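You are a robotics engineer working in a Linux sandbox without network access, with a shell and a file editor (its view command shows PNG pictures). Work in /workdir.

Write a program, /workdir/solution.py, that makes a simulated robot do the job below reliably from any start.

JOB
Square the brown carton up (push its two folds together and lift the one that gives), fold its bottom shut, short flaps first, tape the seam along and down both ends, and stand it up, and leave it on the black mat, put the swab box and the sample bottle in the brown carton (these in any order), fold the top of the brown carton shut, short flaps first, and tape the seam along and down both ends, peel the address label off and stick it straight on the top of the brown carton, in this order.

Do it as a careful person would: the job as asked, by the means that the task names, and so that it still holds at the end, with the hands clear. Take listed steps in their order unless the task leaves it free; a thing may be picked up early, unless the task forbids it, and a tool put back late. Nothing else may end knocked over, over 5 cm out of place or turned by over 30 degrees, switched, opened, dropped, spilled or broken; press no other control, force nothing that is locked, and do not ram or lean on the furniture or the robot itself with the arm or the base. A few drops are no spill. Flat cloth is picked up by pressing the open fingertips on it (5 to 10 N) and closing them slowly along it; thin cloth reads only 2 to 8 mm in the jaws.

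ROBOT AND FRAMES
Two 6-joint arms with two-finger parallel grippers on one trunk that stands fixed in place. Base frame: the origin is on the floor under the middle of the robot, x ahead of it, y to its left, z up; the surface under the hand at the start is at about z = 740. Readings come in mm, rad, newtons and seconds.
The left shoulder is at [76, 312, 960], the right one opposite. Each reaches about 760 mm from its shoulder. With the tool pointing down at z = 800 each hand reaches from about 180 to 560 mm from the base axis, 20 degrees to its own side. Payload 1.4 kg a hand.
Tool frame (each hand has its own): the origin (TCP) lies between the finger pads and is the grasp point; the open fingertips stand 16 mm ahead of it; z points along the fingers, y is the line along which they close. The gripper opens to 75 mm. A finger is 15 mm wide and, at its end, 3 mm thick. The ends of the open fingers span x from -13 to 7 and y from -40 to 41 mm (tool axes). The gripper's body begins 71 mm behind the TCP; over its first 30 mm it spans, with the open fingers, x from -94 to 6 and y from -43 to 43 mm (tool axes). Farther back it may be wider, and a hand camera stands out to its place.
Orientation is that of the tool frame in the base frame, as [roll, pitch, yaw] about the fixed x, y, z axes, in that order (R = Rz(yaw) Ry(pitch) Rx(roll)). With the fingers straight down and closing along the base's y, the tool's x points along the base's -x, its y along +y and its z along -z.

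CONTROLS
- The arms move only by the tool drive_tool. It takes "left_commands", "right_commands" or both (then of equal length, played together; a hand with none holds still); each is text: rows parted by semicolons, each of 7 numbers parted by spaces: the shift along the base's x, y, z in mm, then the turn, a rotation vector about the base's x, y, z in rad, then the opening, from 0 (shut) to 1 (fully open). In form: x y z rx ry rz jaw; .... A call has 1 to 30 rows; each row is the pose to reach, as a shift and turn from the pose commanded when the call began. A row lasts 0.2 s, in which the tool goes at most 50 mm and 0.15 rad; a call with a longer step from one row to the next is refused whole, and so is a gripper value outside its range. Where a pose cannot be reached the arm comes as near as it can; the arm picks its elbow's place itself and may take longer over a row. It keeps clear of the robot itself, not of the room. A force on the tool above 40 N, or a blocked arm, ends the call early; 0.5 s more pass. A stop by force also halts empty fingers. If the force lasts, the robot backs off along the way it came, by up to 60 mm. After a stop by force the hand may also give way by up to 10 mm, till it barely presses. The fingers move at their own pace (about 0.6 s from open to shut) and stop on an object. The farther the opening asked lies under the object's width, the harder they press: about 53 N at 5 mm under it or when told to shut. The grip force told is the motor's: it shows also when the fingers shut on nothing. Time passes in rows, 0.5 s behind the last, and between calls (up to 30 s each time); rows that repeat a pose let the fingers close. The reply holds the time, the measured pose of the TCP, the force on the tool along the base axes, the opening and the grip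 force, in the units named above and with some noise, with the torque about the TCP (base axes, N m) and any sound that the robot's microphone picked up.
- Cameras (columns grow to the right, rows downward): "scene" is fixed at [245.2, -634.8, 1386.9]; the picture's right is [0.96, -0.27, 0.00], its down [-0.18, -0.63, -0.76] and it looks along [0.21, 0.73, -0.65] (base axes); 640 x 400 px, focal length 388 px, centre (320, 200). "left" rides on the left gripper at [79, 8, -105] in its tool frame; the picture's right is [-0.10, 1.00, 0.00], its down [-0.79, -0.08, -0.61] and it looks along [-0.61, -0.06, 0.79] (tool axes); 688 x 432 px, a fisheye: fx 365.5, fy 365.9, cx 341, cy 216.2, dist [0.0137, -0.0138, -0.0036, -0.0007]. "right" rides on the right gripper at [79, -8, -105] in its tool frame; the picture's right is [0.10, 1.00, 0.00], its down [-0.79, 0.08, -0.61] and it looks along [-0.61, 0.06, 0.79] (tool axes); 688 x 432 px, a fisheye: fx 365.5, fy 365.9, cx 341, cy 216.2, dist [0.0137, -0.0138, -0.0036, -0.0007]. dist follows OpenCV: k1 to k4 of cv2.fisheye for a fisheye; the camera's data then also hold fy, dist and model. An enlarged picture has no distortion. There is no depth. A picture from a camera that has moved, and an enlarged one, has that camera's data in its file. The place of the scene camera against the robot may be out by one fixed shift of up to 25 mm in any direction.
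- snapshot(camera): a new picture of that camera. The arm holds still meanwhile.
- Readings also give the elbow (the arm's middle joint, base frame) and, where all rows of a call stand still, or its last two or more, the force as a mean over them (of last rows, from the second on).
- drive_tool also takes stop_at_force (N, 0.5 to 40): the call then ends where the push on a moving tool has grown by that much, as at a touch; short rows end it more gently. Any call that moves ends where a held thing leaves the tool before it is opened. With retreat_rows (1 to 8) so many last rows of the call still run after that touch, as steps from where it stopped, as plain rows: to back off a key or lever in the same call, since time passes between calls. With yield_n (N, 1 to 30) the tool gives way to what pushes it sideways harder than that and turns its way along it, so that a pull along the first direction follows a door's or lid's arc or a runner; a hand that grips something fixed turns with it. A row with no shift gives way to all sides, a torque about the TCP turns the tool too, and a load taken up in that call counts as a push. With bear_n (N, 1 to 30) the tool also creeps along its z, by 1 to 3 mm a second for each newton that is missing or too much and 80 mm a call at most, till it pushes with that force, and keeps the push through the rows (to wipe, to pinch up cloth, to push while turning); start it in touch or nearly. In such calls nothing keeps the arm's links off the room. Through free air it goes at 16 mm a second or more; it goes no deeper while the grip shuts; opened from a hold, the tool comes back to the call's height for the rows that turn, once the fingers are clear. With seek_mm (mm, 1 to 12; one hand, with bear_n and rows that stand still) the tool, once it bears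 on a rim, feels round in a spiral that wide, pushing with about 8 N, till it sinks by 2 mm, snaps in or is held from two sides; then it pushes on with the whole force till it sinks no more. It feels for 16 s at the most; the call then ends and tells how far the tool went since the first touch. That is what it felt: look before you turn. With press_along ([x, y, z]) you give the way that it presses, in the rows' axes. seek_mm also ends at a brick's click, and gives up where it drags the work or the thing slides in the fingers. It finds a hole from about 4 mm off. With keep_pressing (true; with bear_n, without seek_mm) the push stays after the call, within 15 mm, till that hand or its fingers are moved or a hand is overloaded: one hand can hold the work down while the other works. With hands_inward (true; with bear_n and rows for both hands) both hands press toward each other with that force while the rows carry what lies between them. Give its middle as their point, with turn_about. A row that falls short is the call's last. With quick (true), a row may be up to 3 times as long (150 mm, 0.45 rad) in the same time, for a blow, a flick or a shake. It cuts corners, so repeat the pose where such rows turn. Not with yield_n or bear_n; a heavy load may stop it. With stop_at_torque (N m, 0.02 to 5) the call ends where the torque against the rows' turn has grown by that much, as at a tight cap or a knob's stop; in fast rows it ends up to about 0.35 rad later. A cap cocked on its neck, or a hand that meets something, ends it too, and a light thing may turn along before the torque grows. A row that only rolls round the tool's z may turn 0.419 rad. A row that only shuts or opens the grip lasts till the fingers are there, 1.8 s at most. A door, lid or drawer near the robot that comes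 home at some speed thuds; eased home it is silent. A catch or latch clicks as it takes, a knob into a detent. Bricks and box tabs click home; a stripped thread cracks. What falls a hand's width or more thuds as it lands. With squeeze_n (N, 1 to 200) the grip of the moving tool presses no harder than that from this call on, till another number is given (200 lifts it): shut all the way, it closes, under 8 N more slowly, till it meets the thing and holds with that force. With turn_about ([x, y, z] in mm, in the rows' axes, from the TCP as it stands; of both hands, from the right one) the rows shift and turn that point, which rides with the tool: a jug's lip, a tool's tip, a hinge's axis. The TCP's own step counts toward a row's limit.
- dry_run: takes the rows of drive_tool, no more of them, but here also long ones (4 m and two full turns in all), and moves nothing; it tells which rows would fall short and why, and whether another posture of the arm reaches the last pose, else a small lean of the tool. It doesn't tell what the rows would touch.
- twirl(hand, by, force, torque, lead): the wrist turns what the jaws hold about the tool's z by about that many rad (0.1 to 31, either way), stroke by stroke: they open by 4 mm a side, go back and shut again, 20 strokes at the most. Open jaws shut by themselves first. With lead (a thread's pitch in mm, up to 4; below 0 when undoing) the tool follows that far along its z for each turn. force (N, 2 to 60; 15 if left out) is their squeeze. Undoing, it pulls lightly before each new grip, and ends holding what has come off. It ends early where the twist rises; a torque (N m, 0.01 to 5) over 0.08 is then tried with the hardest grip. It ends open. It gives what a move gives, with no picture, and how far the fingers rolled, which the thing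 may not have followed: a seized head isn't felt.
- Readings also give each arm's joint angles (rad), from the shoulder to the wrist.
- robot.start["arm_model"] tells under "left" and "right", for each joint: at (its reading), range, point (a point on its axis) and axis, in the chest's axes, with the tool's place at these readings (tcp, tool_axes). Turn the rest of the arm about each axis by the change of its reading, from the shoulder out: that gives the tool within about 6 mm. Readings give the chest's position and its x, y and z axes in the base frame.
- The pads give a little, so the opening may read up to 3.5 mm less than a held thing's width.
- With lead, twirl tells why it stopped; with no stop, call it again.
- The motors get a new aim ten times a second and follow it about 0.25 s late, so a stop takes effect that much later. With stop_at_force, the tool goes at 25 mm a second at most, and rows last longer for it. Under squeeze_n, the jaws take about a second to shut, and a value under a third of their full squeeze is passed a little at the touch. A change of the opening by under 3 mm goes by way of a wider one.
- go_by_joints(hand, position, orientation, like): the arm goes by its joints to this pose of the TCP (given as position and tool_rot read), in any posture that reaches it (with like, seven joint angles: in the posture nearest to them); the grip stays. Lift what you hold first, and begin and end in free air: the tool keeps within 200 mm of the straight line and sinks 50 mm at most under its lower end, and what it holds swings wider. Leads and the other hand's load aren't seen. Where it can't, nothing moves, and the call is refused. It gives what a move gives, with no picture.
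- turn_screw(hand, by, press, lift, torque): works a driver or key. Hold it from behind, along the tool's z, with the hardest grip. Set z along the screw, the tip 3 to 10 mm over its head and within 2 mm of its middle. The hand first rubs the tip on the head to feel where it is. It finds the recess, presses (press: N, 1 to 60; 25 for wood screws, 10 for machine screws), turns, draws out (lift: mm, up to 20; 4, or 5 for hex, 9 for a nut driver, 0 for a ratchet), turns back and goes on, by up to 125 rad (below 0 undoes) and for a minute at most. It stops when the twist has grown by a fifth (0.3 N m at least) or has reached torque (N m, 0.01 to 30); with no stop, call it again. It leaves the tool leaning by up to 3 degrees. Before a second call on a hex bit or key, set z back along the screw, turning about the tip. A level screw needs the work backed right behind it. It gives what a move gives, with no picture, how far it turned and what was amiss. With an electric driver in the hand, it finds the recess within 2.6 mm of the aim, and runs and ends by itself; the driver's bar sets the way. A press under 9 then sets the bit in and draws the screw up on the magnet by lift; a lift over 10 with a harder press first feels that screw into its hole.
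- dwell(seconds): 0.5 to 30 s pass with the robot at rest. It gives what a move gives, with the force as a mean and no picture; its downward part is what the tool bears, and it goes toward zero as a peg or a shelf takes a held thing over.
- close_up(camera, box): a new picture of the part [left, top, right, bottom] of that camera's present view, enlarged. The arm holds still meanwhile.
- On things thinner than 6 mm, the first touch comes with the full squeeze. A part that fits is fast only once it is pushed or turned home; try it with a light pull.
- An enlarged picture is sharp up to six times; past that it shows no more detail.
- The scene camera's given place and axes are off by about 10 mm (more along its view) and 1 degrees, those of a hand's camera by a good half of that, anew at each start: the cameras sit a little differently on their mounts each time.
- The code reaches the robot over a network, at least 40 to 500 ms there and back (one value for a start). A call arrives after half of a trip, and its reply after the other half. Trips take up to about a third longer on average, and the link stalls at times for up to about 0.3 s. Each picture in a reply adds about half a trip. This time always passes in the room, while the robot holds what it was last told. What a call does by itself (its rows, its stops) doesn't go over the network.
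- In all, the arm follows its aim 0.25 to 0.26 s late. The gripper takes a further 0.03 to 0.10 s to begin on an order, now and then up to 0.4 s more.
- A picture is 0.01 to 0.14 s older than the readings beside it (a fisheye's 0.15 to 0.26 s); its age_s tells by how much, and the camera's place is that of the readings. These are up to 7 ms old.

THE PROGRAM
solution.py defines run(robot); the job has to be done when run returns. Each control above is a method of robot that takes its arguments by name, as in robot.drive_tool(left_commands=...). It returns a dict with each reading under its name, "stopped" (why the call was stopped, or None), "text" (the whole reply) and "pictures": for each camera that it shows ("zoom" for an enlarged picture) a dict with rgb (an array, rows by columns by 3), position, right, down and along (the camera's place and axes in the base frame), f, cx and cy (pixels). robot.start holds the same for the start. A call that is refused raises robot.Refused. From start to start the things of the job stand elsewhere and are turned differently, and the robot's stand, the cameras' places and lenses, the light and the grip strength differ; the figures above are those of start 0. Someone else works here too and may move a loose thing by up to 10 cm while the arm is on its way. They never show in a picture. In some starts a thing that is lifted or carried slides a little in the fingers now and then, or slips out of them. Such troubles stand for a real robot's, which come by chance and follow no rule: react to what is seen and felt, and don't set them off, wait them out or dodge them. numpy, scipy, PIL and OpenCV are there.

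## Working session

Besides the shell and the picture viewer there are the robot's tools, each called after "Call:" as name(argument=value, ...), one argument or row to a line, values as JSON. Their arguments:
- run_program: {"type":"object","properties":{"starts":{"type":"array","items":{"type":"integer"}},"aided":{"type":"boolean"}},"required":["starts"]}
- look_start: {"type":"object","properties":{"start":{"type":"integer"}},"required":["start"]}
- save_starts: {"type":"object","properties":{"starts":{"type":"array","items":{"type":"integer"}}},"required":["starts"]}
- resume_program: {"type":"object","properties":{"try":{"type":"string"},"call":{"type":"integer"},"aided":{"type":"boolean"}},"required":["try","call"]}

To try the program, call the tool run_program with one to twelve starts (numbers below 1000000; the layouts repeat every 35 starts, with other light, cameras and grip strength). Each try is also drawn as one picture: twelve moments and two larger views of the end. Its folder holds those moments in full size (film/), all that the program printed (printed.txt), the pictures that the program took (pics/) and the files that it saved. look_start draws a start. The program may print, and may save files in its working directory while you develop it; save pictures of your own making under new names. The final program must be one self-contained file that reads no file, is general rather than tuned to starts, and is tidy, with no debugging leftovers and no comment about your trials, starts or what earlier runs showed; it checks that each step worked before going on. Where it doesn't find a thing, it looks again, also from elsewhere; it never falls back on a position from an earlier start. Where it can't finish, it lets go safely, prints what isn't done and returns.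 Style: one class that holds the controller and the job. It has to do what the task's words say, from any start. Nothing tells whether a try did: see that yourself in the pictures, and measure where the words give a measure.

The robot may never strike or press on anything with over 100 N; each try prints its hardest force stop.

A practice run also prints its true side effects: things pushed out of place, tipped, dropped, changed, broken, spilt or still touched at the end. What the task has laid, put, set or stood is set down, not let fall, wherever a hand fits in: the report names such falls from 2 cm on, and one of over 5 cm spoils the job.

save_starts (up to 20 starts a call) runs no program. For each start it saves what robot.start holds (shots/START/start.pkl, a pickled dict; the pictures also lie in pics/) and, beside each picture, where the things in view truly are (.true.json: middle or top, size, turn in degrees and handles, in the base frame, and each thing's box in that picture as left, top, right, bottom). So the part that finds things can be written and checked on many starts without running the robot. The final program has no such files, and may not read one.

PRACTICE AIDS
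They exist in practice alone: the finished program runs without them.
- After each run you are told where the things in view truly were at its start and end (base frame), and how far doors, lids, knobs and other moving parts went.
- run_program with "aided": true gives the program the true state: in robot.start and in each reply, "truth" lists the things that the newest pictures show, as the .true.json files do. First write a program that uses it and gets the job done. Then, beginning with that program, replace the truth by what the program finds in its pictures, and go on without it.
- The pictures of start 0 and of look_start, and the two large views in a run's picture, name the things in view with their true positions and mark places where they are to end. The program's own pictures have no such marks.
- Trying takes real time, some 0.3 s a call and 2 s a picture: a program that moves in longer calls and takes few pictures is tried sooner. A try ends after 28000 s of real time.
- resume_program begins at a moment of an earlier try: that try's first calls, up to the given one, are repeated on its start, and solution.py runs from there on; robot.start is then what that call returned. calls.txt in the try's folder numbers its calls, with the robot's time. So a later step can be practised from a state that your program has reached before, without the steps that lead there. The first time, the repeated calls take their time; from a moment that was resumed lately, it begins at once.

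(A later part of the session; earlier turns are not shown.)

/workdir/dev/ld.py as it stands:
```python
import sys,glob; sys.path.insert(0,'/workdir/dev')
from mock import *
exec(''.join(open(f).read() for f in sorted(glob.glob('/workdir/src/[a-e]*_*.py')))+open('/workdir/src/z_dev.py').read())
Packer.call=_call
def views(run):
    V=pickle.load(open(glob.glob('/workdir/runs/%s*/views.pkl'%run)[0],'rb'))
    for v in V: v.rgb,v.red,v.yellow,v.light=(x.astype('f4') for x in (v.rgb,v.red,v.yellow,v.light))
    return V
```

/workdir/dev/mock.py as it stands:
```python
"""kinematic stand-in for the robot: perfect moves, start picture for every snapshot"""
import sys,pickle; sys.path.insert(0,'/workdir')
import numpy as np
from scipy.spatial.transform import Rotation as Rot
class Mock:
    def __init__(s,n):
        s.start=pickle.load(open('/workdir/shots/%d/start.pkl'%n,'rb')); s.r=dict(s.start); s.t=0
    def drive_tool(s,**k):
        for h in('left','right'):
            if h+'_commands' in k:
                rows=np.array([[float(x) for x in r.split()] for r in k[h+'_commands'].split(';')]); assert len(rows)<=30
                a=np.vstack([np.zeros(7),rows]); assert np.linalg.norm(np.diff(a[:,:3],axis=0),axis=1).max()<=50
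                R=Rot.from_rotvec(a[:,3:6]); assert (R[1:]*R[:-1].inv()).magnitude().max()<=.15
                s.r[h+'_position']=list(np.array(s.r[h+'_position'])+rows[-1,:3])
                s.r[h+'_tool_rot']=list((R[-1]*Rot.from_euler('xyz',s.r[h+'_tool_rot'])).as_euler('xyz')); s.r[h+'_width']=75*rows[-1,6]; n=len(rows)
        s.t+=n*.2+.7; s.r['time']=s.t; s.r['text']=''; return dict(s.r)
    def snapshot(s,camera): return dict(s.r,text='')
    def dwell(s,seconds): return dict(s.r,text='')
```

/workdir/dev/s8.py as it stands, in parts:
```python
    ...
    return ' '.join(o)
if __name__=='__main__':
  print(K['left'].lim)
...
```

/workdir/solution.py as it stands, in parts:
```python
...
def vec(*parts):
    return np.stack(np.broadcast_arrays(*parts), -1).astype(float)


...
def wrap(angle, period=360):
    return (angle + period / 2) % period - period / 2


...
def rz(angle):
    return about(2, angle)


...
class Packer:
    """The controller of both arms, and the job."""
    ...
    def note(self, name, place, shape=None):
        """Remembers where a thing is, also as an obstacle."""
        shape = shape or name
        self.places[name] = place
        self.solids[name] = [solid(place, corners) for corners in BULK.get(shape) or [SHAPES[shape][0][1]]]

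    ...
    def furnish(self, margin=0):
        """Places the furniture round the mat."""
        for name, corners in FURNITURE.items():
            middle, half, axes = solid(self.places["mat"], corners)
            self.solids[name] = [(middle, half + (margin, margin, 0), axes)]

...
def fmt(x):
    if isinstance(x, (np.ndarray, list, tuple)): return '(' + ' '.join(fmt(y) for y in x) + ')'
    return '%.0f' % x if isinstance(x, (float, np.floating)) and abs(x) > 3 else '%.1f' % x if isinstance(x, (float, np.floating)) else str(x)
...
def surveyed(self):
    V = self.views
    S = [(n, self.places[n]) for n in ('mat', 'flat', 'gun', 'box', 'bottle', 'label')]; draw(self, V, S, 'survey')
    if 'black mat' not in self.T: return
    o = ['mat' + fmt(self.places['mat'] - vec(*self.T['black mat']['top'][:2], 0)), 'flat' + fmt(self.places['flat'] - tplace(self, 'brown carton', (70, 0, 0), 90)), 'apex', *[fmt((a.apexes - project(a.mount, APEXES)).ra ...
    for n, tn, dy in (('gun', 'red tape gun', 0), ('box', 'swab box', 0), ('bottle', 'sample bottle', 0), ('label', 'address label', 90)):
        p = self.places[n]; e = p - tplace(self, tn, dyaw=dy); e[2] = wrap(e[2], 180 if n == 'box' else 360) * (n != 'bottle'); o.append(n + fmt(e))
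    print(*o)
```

```bash
cd /workdir; for r in 036 037 041 042; do echo "#### $r"; f=runs/${r}_start3/solution.py; awk '/^def run/{p=1} p' $f | head -60; done; cat dev/hold1.py
```

```text
#### 036
def run(robot):
    tolog()
    d=Dev(robot,'/workdir/runs/033_start3/hang.pkl')
    C=A(414,-21,916); G=Gof(90,62); E=C[1]-103.5; Y=A(0,1,0); X=414
    RH=rz(-90)@ry(-45)@DOWN
    d.go(left=d.push('left',tip(C+A(2,0,0),RH,.9),(0,0,-25)),v=5)
    roll(d,(X,E-25,865),G); st(d,'near')
    for F in(1,2,3,4,5,6):
        roll(d,(X,E-12.5,862),G,(0,F,0),Y,v=5,hold=3); st(d,'press %d'%F)
        r=roll(d,(X,E-12.5,880),G,(0,F,0),Y,v=5); st(d,'up')
        if 'heard: rip' in r['text']: break
    d.save('stuck')
    for z in(895,910):
        roll(d,(X,E-12.5,z),G,(0,F,1),Y,v=5); st(d,'up')
    for a in(30,60):
        n=A(0,-cosd(a),sind(a)); t=A(0,sind(a),cosd(a))
        roll(d,A(X,E,914)+n*12.5,G,-n*F+t*2,n,v=5); st(d,'edge')
    for y,f in ((5,3),(20,6),(40,10),(60,12)):
        roll(d,(X,E+y,926),G,(0,2,-f),Z,v=7); st(d,'top')
    d.zoomat((X,E,890),90)
    d.save('ontop')
    d.go(left=[tip(C+A(0,0,25),RH,.9)],v=8); st(d,'let go')
    d.go(left=[tip(C+A(0,150,80),RH,.9),tip(A(280,260,960),rz(-70)@ry(-30)@DOWN,.9)]); st(d,'away')
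    for y,phi in ((90,75),(120,88),(150,100),(175,110),(195,115)):
        roll(d,(X,E+y,926),Gof(90,phi),(0,2,-10),Z,v=10); st(d,'top')
    d.snap('left'); d.zoomat((X,0,890),120)
    d.save('farend')
#### 037
def run(robot):
    tolog()
    d=Dev(robot,'/workdir/runs/036_start3/stuck.pkl')
    C=A(414,-21,916); G=Gof(90,62); E=C[1]-103.5; Y=A(0,1,0); X=414; E2=E+207
    RH=rz(-90)@ry(-45)@DOWN
    roll(d,(X,E-12.5,903),G,(0,5,1),Y,v=5); st(d,'up')
    roll(d,(X,E-12.5,915),G,(0,0,2),Y,v=5); st(d,'up')
    roll(d,(X,E-10,935),G,(0,0,2),v=5); st(d,'up')
    roll(d,(X,E+18,935),G,(0,2,0),v=5); st(d,'over')
    for y,f in ((22,5),(45,6)):
        roll(d,(X,E+y,924),G,(0,2,-f),Z,v=7); st(d,'top')
    d.save('ontop')
    d.go(left=[tip(C+A(0,0,25),RH,.9)],v=8); st(d,'let go')
    d.go(left=[tip(C+A(0,150,80),RH,.9),tip(A(280,260,960),rz(-70)@ry(-30)@DOWN,.9)]); st(d,'away')
    for y,phi in ((75,75),(105,90),(135,105),(165,120),(190,130)):
        roll(d,(X,E+y,924),Gof(90,phi),(0,2,-7),Z,v=10); st(d,'top')
    d.snap('left')
    d.save('farend')
    G=Gof(90,136)
    roll(d,(X,E+195,928),G,(0,2,0),v=7); st(d,'light')
    roll(d,(X,E2+18,928),G,(0,2,0),v=7); st(d,'past')
    for z in(915,900,885,870,855):
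        roll(d,(X,E2+18,z),G,(0,0,-2),v=7); st(d,'down')
    d.snap('left')
    d.save('down')
#### 041
def run(robot):
    tolog()
    d=Dev(robot,'/workdir/runs/038_start3/past.pkl'); d.strict=0
    C=A(414,-21,916); E=C[1]-103.5; Y=A(0,1,0); X=414; E2=E+207
    G=Gof(90,138); d.gb=d.gb+A(0,5,0); RL=rz(-38)@ry(-38)@DOWN
    roll(d,(X,E2+19,905),G,(0,0,-2),v=4,gain=.4); st(d,'down')
    W=[pol(40,300,1000,35),pol(30,330,1250,85),pol(-42,330,1270,85),pol(-42,440,1220,80),pol(-42,478,1080,65),tip(C+Z*40,RL)]
    d.go(left=W); st(d,'left'); 
    d.go(left=[tip(C,RL),d.push('left',tip(C,RL,0),(0,0,-20))],v=8,hold=2); d.show('left'); st(d,'held')
    d.zoomat(C+Z*80,250); d.save('held')
    for z in(903,890,876,862):
        roll(d,(X,E2+12,z),G,(0,-5.5,-2),Y,v=5,gain=.5); st(d,'down')
    roll(d,(X,E2+20,870),G,v=5,gain=.5); st(d,'off')
    d.go(left=W[::-1][:4]); d.save('down')
    for phi in(128,122,116,110):
        r=roll(d,(X,E2+20,872),Gof(90,phi),v=7,gain=.4); st(d,'cut %d'%phi)
        if 'snap' in r['text']: break
    G=Gof(90,110)
    roll(d,(X,E2+60,880),G); st(d,'off')
    roll(d,(X,E2+50,960),G); st(d,'off')
    d.go(right=gunway(d,(X,-200,990),Gof(90,80))); st(d,'off')
    d.save('cut')
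    p=lookat(d,'left',A(414,E2,890),A(340,240,960))
    d.go(left=[pol(-20,300,1100,50),p]); d.snap('left'); d.zoomat(A(X,E,900),70)
#### 042
def run(robot):
    tolog()
    d=Dev(robot,'/workdir/runs/041_start3/down.pkl'); d.strict=0
    X=414; st(d,'now'); c=d.T['brown carton']['centre']; E2=c[1]+103.5; X=c[0]+71.5
    d.go(left=[pol(-42,300,1320,90),pol(30,300,1320,90),pol(40,300,1000,35)])
    roll(d,(X,E2+32,874),Gof(90,130),v=7,gain=.6); st(d,'off')
    roll(d,(X,E2+32,874),Gof(90,112),v=7,gain=.6); st(d,'off')
    for y in(28,24,20,16,12,8):
        r=roll(d,(X,E2+y,874),Gof(90,112),v=4,gain=.4); st(d,'cut %d'%y)
        if 'snap' in r['text']: break
    G=Gof(90,105)
    roll(d,(X,E2+50,880),G); st(d,'off')
    roll(d,(X,E2+50,960),G); st(d,'off')
    d.go(right=gunway(d,(X,-200,990),Gof(90,80))); st(d,'off')
    d.save('cut')
    p=lookat(d,'left',A(414,E2,890),A(340,220,960))
    d.go(left=[p]); d.snap('left')
    R=rz(-90)@ry(-40)@DOWN
    d.go(left=[pol(0,300,1050,35),tip(A(500,170,960),rz(-30)@ry(-30)@DOWN,1),tip(A(530,215,900),rz(-15)@ry(-35)@DOWN,1)]); d.snap('left'); other(d,('brown','black','green','blue','red t'))
import sys; sys.path.insert(0,'/workdir/dev')
from mock import *
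exec(open('/workdir/src/a_base.py').read()+open('/workdir/src/b_things.py').read()+open('/workdir/src/c_core.py').read()+open('/workdir/src/d_job.py').read())
np.set_printoptions(precision=0,suppress=True,linewidth=200)
P=Packer(Mock(3)); rng=np.random.default_rng(0)
FL=rz(180)@DOWN; GRIP=vec(-52,-17,-3); ROLLER=vec(141,-50,0); PT=FL.T@(ROLLER-GRIP)
def Gof(phi):
    gx=Y*cos(phi)-Z*sin(phi); gy=-Y*sin(phi)-Z*cos(phi); return np.c_[gx,gy,np.cross(gx,gy)]
S=[(141,-50,z,12.5) for z in(-15,0,15)]+[(125,-30,z,7) for z in(-20,0,20)]+[(x,-17,0,17) for x in range(-140,-30,20)]+[(37+30*cos(a),7.5+30*sin(a),0,31) for a in range(0,360,45)]+[(105,-30,0,22)]
S=np.array(S,float); P.arms['right'].cargo=np.c_[(S[:,:3]-GRIP)@FL,S[:,3]]
def gun(C,y,z,phi): return aim(at(C,vec(0,y,z)),rz(C[2])@Gof(phi)@FL,0,point=PT)
def test(C,top,phi,M):
    P.places['mat']=M; P.furnish(); P.solids['carton']=[solid(C,block(147,207,742,top))]
    far=[gun(C,END+18,top+12,phi),gun(C,END+12,top-50,phi)]
    near=[gun(C,-END-25,top-54,62),gun(C,-END-12,top+19,62),gun(C,-END+45,top+12,62),gun(C,-END+135,top+12,105),gun(C,END-15,top+12,130),gun(C,END+25,top-50,112)]
    sl=[P.joints('right',a)[1] for a in near+far]
    RB=[P.balls('right',P.joints('right',a)[0],0) for a in far]; rc=np.vstack([b[0] for b in RB]); rr=np.concatenate([b[1] for b in RB])
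    n=6000; x=rng.uniform(-55,55,n); y=rng.uniform(-85,60,n); az=rng.uniform(-130,30,n); t=rng.uniform(0,70,n); ro=rng.uniform(-120,120,n)
    A=aim(at(C,vec(x,y,top)),rz(az)@ry(-t)@DOWN@rz(ro),0); q,s=P.joints('left',A); k=s>6; 
    q=q[k]; par=np.c_[x,y,az,t,ro][k]; c,r=P.balls('left',q,0)
    g=(cdist(c.reshape(-1,3),rc)-rr).min(1).reshape(c.shape[:2])-r; g=g.min(1)
    rm=np.minimum(P.room('left',q,0,('arm','carton'))+10,100*(box_gap(c[:,4:],r[4:],P.solids['carton'])>-3)); g=np.minimum(g,rm)
    kn=P.pose('left',q).origins[:,3,2]
    i=g.argmax()
    print('C',C,top,'phi',phi,'slackR',np.array(sl),'gap %.0f'%g[i],par[i],'q',q[i],'knuckle z %.0f'%kn[i])
for top in(916,849):
  for C in((410,-45,0),(410,-100,0),(470,-70,0),(470,-130,0),(410,-45,20),(410,-45,-15),(470,-70,20),(470,-70,-15)):
    for phi in(140,160): test(vec(*C),top,phi,vec(C[0]+20,C[1]+40,0))
```

```bash
cd /workdir; for r in 046 047 048 049; do echo "#### $r"; f=runs/${r}_start3/solution.py; awk '/^def run/{p=1} p' $f | head -50; done; grep -n -A14 "^def touch\|^def roll\|^def pol" runs/042_start3/solution.py | head -70; cat dev/mock.py dev/shots.py
```

```text
#### 046
def run(robot):
    tolog()
    d=Dev(robot,'/workdir/runs/045_start3/gundown.pkl'); d.strict=0
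    def P(C,half,pit,F): return pinch(d,C,half,pit,F,tilt=38)
    def br(t=''):
        c=d.T['brown carton']; print(t,d.n,tipof(d,'left'),tipof(d,'right'),d.F('left'),d.F('right'),c['centre'],c['yaw'],c['tilt'],'brown carton' in d.seen)
    def turn(C,E,top):
        both(d,[P(C,122,45,0)],hold=1); both(d,[P(C,103,45,0),P(C,103,45,8)],v=6,hold=2); br('pinch')
        for f,g,z in ((.3,.2,(C[2]+top)/2),(.7,.45,top),(1,1,top),(1,1,E[2]+20)):
            both(d,[P(A(*(C+(E-C)*f)[:2],z),103,45-60*g,8)],v=12,w=.08,hold=1); br(f)
        both(d,[P(E-Z*5,103,-15,8)],v=5,hold=2); br('down')
        both(d,[P(E,103,-15,0),P(E,122,-15,0)],v=8,hold=2); br('off'); d.zoomat(E,170)
    C=A(411-40,-43,856)
    both(d,[P(C+A(0,0,110),135,20,0)])
    turn(C,A(420,-20,855),915)
    t=d.T['brown carton']['centre']
    turn(A(t[0]-37,t[1],813),A(400,0,832),872)
    both(d,[P(A(400,0,960),150,0,0)]); d.snap()
    for n in d.T:
        if 'top flap' in n or 'wall' in n or 'inside' in n: print(n,d.T[n].get('centre'),d.T[n].get('pivot'))
    d.save('upright')
#### 047
def run(robot):
    tolog()
    d=Dev(robot,'/workdir/runs/046_start3/upright.pkl'); d.strict=0
    def mv(p,R,j=None,n=2,**k):
        b=np.zeros(3)
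        for i in range(n):
            d.go(left=(p+b,R,j),hold=1,**k); b=b+(p-d.pose('left')[0])*.8
    def fl(): return [d.T['brown carton %s top flap'%k]['now'] for k in('left','right','front','back')]
    C=A(392,-3.5,0)
    d.go(right=(A(300,-330,980),DOWN,0),left=(A(330,250,960),DOWN,1))
    R=rz(49)@DOWN; p=A(307,261,779)
    d.go(left=[(p+Z*150,R,1),(p+Z*45,R,1)]); mv(p,R,v=15); d.go(left=(None,None,0),hold=6,squeeze_n=25); d.show('left'); d.thing('swab box')
    R2=rz(-89)@DOWN; p2=C+A(17,0,790)
    d.go(left=[(A(307,261,985),R),(A(350,120,985),DOWN),(p2+Z*195,R2)],hold=1); d.show('left'); d.thing('swab box'); d.snap('left')
    mv(p2+Z*120,R2); mv(p2+Z*40,R2,v=15); d.show('left'); print(fl()); mv(p2,R2,v=8,n=1); d.show('left');print(fl()); d.thing('swab box'); d.zoomat(C+Z*860,150)
    d.go(left=(None,None,.72),hold=3); d.go(left=(p2+Z*170,R2),v=20); d.thing('swab box'); print(fl()); d.carton()
    p=A(425,329,812); R=rz(-10)@DOWN
    d.go(left=[(A(380,200,980),DOWN,1),(p+Z*50,R,1)]); mv(p,R,v=15); d.go(left=(None,None,0),hold=6); d.show('left'); d.thing('sample bottle')
    R2=DOWN; p2=C+A(-38,0,821)
    d.go(left=[(A(380,300,1005),R),(p2+Z*185,R2)],hold=1); d.show('left'); d.thing('sample bottle'); d.snap('left')
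    mv(p2+Z*110,R2); mv(p2+Z*40,R2,v=15); d.show('left'); print(fl()); mv(p2,R2,v=8,n=1); d.show('left');print(fl()); d.thing('sample bottle'); d.zoomat(C+Z*860,150)
    d.go(left=(None,None,.72),hold=3); d.go(left=(p2+Z*150,R2),v=20); d.thing('sample bottle'); print(fl()); d.carton()
    d.go(left=(A(430,30,990),rz(-40)@DOWN)); d.snap('left'); d.thing('swab box'); d.thing('sample bottle')
    d.save('loaded')
#### 048
def run(robot):
    tolog()
    d=Dev(robot,'/workdir/runs/045_start3/gundown.pkl')
    def mv(w,n=2,**k):
        p,R,j=w; b=np.zeros(3); B=np.eye(3)
        for i in range(n):
            d.go(left=(p+b,B@R,j),hold=1,**k); pp,RR=d.pose('left'); b=b+(p-pp)*.8; B=rv(.8*logR(R@RR.T))@B
    def lb(t):
        c=d.T['address label']; print(t,d.n,tipof(d,'left'),d.F('left'),d.r['left_width'],c['centre'],c['size'],c['yaw'],c['tilt'],c['foot_top_z'],'address label' in d.seen)
    d.go(right=(A(230,-420,950),DOWN,0))
    R=ry(-48)@DOWN@rz(-90); E=A(483,275,815)
    d.go(left=[pol(0,300,1000,35,.4),tip(E+A(-30,0,120),R,.4),tip(E+A(-20,0,20),R,.4)])
    mv(tip(E+A(-15,0,0),R,.4),v=10); lb('pre'); d.snap('left')
    mv(tip(E+A(17,0,0),R,.4),v=6); lb('in'); d.zoomat(E+A(30,0,10),70)
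    d.go(left=(None,None,0),hold=5); lb('shut'); d.zoomat(E+A(30,0,10),70); d.save('gripped')
    for s in (20,45,70,95,130):
        d.go(left=tip(E+A(17+.5*s,0,.87*s),R,0),v=6,hold=1); lb(s)
        if s in(45,95): d.zoomat(E+A(50,0,40),100)
    d.snap('left'); d.save('peeled')
#### 049
def run(robot):
    tolog()
    d=Dev(robot,'/workdir/runs/048_start3/peeled.pkl')
    def mv(h,w,n=2,**k):
        p,R,j=w; b=np.zeros(3); B=np.eye(3)
        for i in range(n):
            d.go(**{h:(p+b,B@R,j)},hold=1,**k); pp,RR=d.pose(h); b=b+(p-pp)*.8; B=rv(.8*logR(R@RR.T))@B
    def lb(t):
        c=d.T['address label']; print(t,d.n,tipof(d,'left'),d.F('left'),d.r['left_width'],c['centre'],c['yaw'],c['tilt'],c['foot_top_z'],'address label' in d.seen, d.T['brown carton']['centre'])
    RL=lambda t: rz(-90)@ry(-t)@DOWN@rz(-90)
    C=A(411,-43,916); Y=A(0,1,0)
    d.go(left=[tip(A(470,250,980),rz(-20)@ry(-55)@DOWN@rz(-90)),tip(A(430,120,1010),rz(-70)@ry(-60)@DOWN@rz(-90)),tip(C+A(0,15,85),RL(62))],hold=1); lb('over')
    d.go(right=lookat(d,'right',C+A(0,0,20),A(250,-130,990))); d.snap('right')
    mv('left',tip(C+A(0,17,64),RL(62)),v=10); lb('near')
    for y,z in((19,50),(26,35),(33,20),(36,8)):
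        d.go(left=tip(C+A(0,y,z),RL(62)),v=5,hold=2); lb(z)
        if z in(35,8): d.snap('right')
    d.save('laid')
    RR=rx(25)@DOWN
    d.go(right=[tip(C+A(0,-70,70),RR,0),tip(C+A(0,-35,15),RR,0)]); d.go(right=[tip(C+A(0,-35,0),RR,0),d.push('right',tip(C+A(0,-35,0),RR,0),(0,0,-10))],v=5,hold=3); lb('pressed')
    d.go(left=(None,None,.12),hold=3); lb('open'); d.snap('left')
    for y,z in((50,10),(65,12),(85,15),(110,30)):
        d.go(left=tip(C+A(0,y,z),RL(62)),v=4,hold=1); lb(y)
    d.snap('left'); d.save('free')
    d.go(left=tip(C+A(-30,230,60),RL(55)))
    d.go(right=[d.push('right',tip(C+A(0,y,0),RR,0),(0,1,-8)) for y in(-10,20,50)],v=6,hold=2); lb('wiped'); d.snap('left')
    d.go(right=tip(C+A(0,-50,80),RR,0)); lb('end'); d.snap('left')
"""kinematic stand-in for the robot: perfect moves, start picture for every snapshot"""
import sys,pickle; sys.path.insert(0,'/workdir')
import numpy as np
from scipy.spatial.transform import Rotation as Rot
class Mock:
    def __init__(s,n):
        s.start=pickle.load(open('/workdir/shots/%d/start.pkl'%n,'rb')); s.r=dict(s.start); s.t=0
    def drive_tool(s,**k):
        for h in('left','right'):
            if h+'_commands' in k:
                rows=np.array([[float(x) for x in r.split()] for r in k[h+'_commands'].split(';')]); assert len(rows)<=30
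                a=np.vstack([np.zeros(7),rows]); assert np.linalg.norm(np.diff(a[:,:3],axis=0),axis=1).max()<=50
                R=Rot.from_rotvec(a[:,3:6]); assert (R[1:]*R[:-1].inv()).magnitude().max()<=.15
                s.r[h+'_position']=list(np.array(s.r[h+'_position'])+rows[-1,:3])
                s.r[h+'_tool_rot']=list((R[-1]*Rot.from_euler('xyz',s.r[h+'_tool_rot'])).as_euler('xyz')); s.r[h+'_width']=75*rows[-1,6]; n=len(rows)
        s.t+=n*.2+.7; s.r['time']=s.t; s.r['text']=''; return dict(s.r)
    def snapshot(s,camera): return dict(s.r,text='')
    def dwell(s,seconds): return dict(s.r,text='')
import sys,glob; sys.path.insert(0,'/workdir/dev')
from rect import *
def truth(n):
    T={}
    for f in glob.glob('/workdir/shots/%d/pics/*.true.json'%n):
        j=json.load(open(f))
        for t in (j if isinstance(j,list) else j.get('things',[])): T[t['name']]=t
    return T
def cam(n,c='scene'): return json.load(open('/workdir/shots/%d/pics/000_%s.json'%(n,c)))
def img(n,c='scene'): return cv2.imread('/workdir/shots/%d/pics/000_%s.png'%(n,c))
def mat(n):
    t=truth(n).get('black mat'); return None if t is None else A(*(t.get('top') or t.get('centre'))[:2],0)
```

View /workdir/start0/pics/000_scene.png

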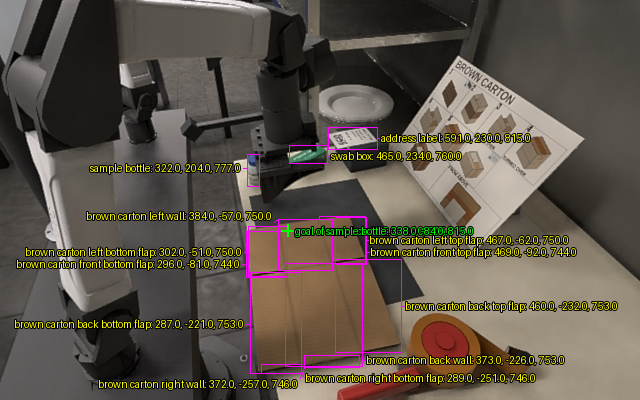

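```bash
cd /workdir; cat > dev/lay.py <<'E'
from ld import *
import json
def truth(n):
    T={}
    for f in sorted(glob.glob('/workdir/shots/%d/pics/*.true.json'%n)):
        j=json.load(open(f))
        for t in (j if isinstance(j,list) else j.get('things',[])): T[t['name']]=t
    return T
def lay(n):
    T=truth(n); P=Packer(Mock(n)); P.trace=lambda *a:None; P.n=0; P.T={}
    M=T.get('black mat'); P.places['mat']=vec(*M['top'][:2],0); P.furnish()
    for k,tn,dy in (('gun','red tape gun',0),('box','swab box',0),('bottle','sample bottle',0),('label','address label',90)):
        t=T.get(tn)
        if t: P.note(k,vec(*t['centre'][:2],wrap(t['yaw']+dy) if k!='bottle' else 0))
        elif k=='gun': P.note(k,P.places['mat']+(29,-310,5))
    t=T['brown carton']; P.places['flat']=vec(*(np.array(t['centre'])+rz(t['yaw'])@vec(70,0,0))[:2],wrap(t['yaw']+90))
    P.homes=dict(P.places); return P
if __name__=='__main__':
    for n in range(35):
        try: P=lay(n)
        except Exception as e: print(n,repr(e)); continue
        m=P.places['mat']; print(n,fmt(m[:2]),*[k[:3]+fmt(P.places[k]) for k in('flat','gun','box','bottle','label') if k in P.places])
E
cd dev; python3 lay.py; cd ..; for r in 055_start16 055_start31 056_start0 057_start0 057_start26; do stat -c '%y %n' runs/$r/solution.py runs/$r/log.txt; done; ls runs/057_start0
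```

```text
0 (435 -50) fla(377 -157 -4) gun(464 -360 5) box(465 234 28) bot(322 204 0.0) lab(591 230 4)
1 (435 -50) fla(370 -75 0.0) gun(464 -360 5) box(481 223 -66) bot(388 245 0.0) lab(606 228 -6)
2 KeyError('brown carton')
3 (385 0.0) fla(380 0.0 0.0) gun(414 -310 5) box(307 259 50) bot(425 329 0.0) lab(540 275 0.0)
4 (435 -50) fla(494 -104 58) gun(458 -343 10) box(457 215 145) bot(325 238 0.0) lab(610 200 21)
5 (435 -50) fla(487 -91 26) gun(481 -343 12) box(492 224 73) bot(385 213 0.0) lab(581 230 -3.0)
6 (335 0.0) fla(328 10 6) gun(364 -310 5) box(353 259 -20) bot(221 312 0.0) lab(526 285 -2.0)
7 (385 0.0) fla(401 -76 -1.0) gun(466 -333 0.0) box(379 278 112) bot(251 243 0.0) lab(564 248 17)
8 (435 0.0) fla(430 0.0 0.0) gun(464 -310 5) box(503 287 88) bot(363 324 0.0) lab(590 275 0.0)
9 (435 -50) fla(436 -109 -1.0) gun(464 -348 11) box(478 220 -127) bot(366 220 0.0) lab(590 225 0.0)
10 (485 0.0) fla(481 -6 21) gun(533 -293 12) box(549 243 3.0) bot(382 289 0.0) lab(653 289 0.0)
11 (485 -50) fla(476 -103 -28) gun(514 -360 5) box(504 236 103) bot(418 257 0.0) lab(618 231 -7)
12 (485 -100) fla(513 -151 12) gun(514 -410 5) box(372 77 -97) bot(485 178 0.0) lab(627 179 -11)
13 (435 -50) fla(456 -104 9) gun(464 -360 5) box(464 232 136) bot(365 214 0.0) lab(597 224 -2.0)
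14 (385 -50) fla(445 -71 33) gun(428 -369 4) box(442 217 22) bot(310 214 0.0) lab(550 229 0.0)
15 (485 0.0) fla(438 -105 9) gun(514 -310 5) box(504 291 -150) bot(384 235 0.0) lab(635 279 -1.0)
16 (535 -150) fla(509 -266 -26) gun(564 -460 5) box(542 165 166) bot(485 79 0.0) lab(705 113 -11)
17 (435 0.0) fla(439 -18 11) gun(464 -310 5) box(319 285 -91) bot(435 338 0.0) lab(569 278 -20)
18 (335 -50) fla(346 -96 -9) gun(364 -346 10) box(367 223 3.0) bot(246 220 0.0) lab(526 211 1.0)
19 (485 -100) fla(500 -129 12) gun(514 -410 5) box(556 161 86) bot(457 189 0.0) lab(644 172 -7)
20 (435 -50) fla(454 -92 22) gun(481 -371 4) box(400 251 17) bot(501 178 0.0) lab(619 213 -15)
21 (435 50) fla(430 50 0.0) gun(464 -246 10) box(476 294 -137) bot(299 335 0.0) lab(590 325 0.0)
22 (385 0.0) fla(380 0.0 0.0) gun(414 -310 5) box(383 231 -176) bot(256 332 0.0) lab(540 275 0.0)
23 (435 -50) fla(501 -54 25) gun(493 -366 5) box(476 222 102) bot(324 210 0.0) lab(573 236 0.0)
24 (385 50) fla(389 21 -8) gun(495 -274 3.0) box(399 324 91) bot(316 306 0.0) lab(488 331 2.0)
25 (485 -150) fla(466 -194 11) gun(514 -460 5) box(427 145 -136) bot(659 -56 0.0) lab(604 120 -12)
26 (335 -50) fla(406 -24 116) gun(362 -352 8) box(361 213 72) bot(252 272 0.0) lab(469 233 -1.0)
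27 (435 -50) fla(487 -95 11) gun(464 -350 10) box(466 238 -100) bot(342 246 0.0) lab(560 222 -11)
28 (435 50) fla(430 50 0.0) gun(464 -260 5) box(359 333 9) bot(486 370 0.0) lab(590 325 0.0)
29 (385 -50) fla(376 -57 -17) gun(414 -360 5) box(442 225 -18) bot(315 227 0.0) lab(554 223 2.0)
30 (435 -50) fla(444 -79 -14) gun(464 -360 5) box(462 241 83) bot(314 211 0.0) lab(565 225 -8)
31 (335 50) fla(326 -6 1.0) gun(371 -248 14) box(420 348 -89) bot(231 352 0.0) lab(519 306 9)
32 KeyError('brown carton')
33 (485 -100) fla(480 -100 0.0) gun(514 -410 5) box(502 192 -168) bot(380 238 0.0) lab(640 175 0.0)
34 KeyError('brown carton')
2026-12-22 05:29:04.773239689 +0000 runs/055_start16/solution.py
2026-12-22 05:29:39.776130340 +0000 runs/055_start16/log.txt
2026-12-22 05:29:05.186376829 +0000 runs/055_start31/solution.py
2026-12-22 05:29:08.004790381 +0000 runs/055_start31/log.txt
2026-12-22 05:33:11.709017163 +0000 runs/056_start0/solution.py
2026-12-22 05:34:48.508775089 +0000 runs/056_start0/log.txt
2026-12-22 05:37:13.991426279 +0000 runs/057_start0/solution.py
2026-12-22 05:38:32.396765034 +0000 runs/057_start0/log.txt
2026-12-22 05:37:13.260512601 +0000 runs/057_start26/solution.py
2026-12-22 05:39:40.788761963 +0000 runs/057_start26/log.txt
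calls.txt
film
film.png
log.txt
pics
printed.txt
solution.py
step0.pkl
step1.pkl
survey.jpg
v01_tube.jpg
v02_tube.jpg
```

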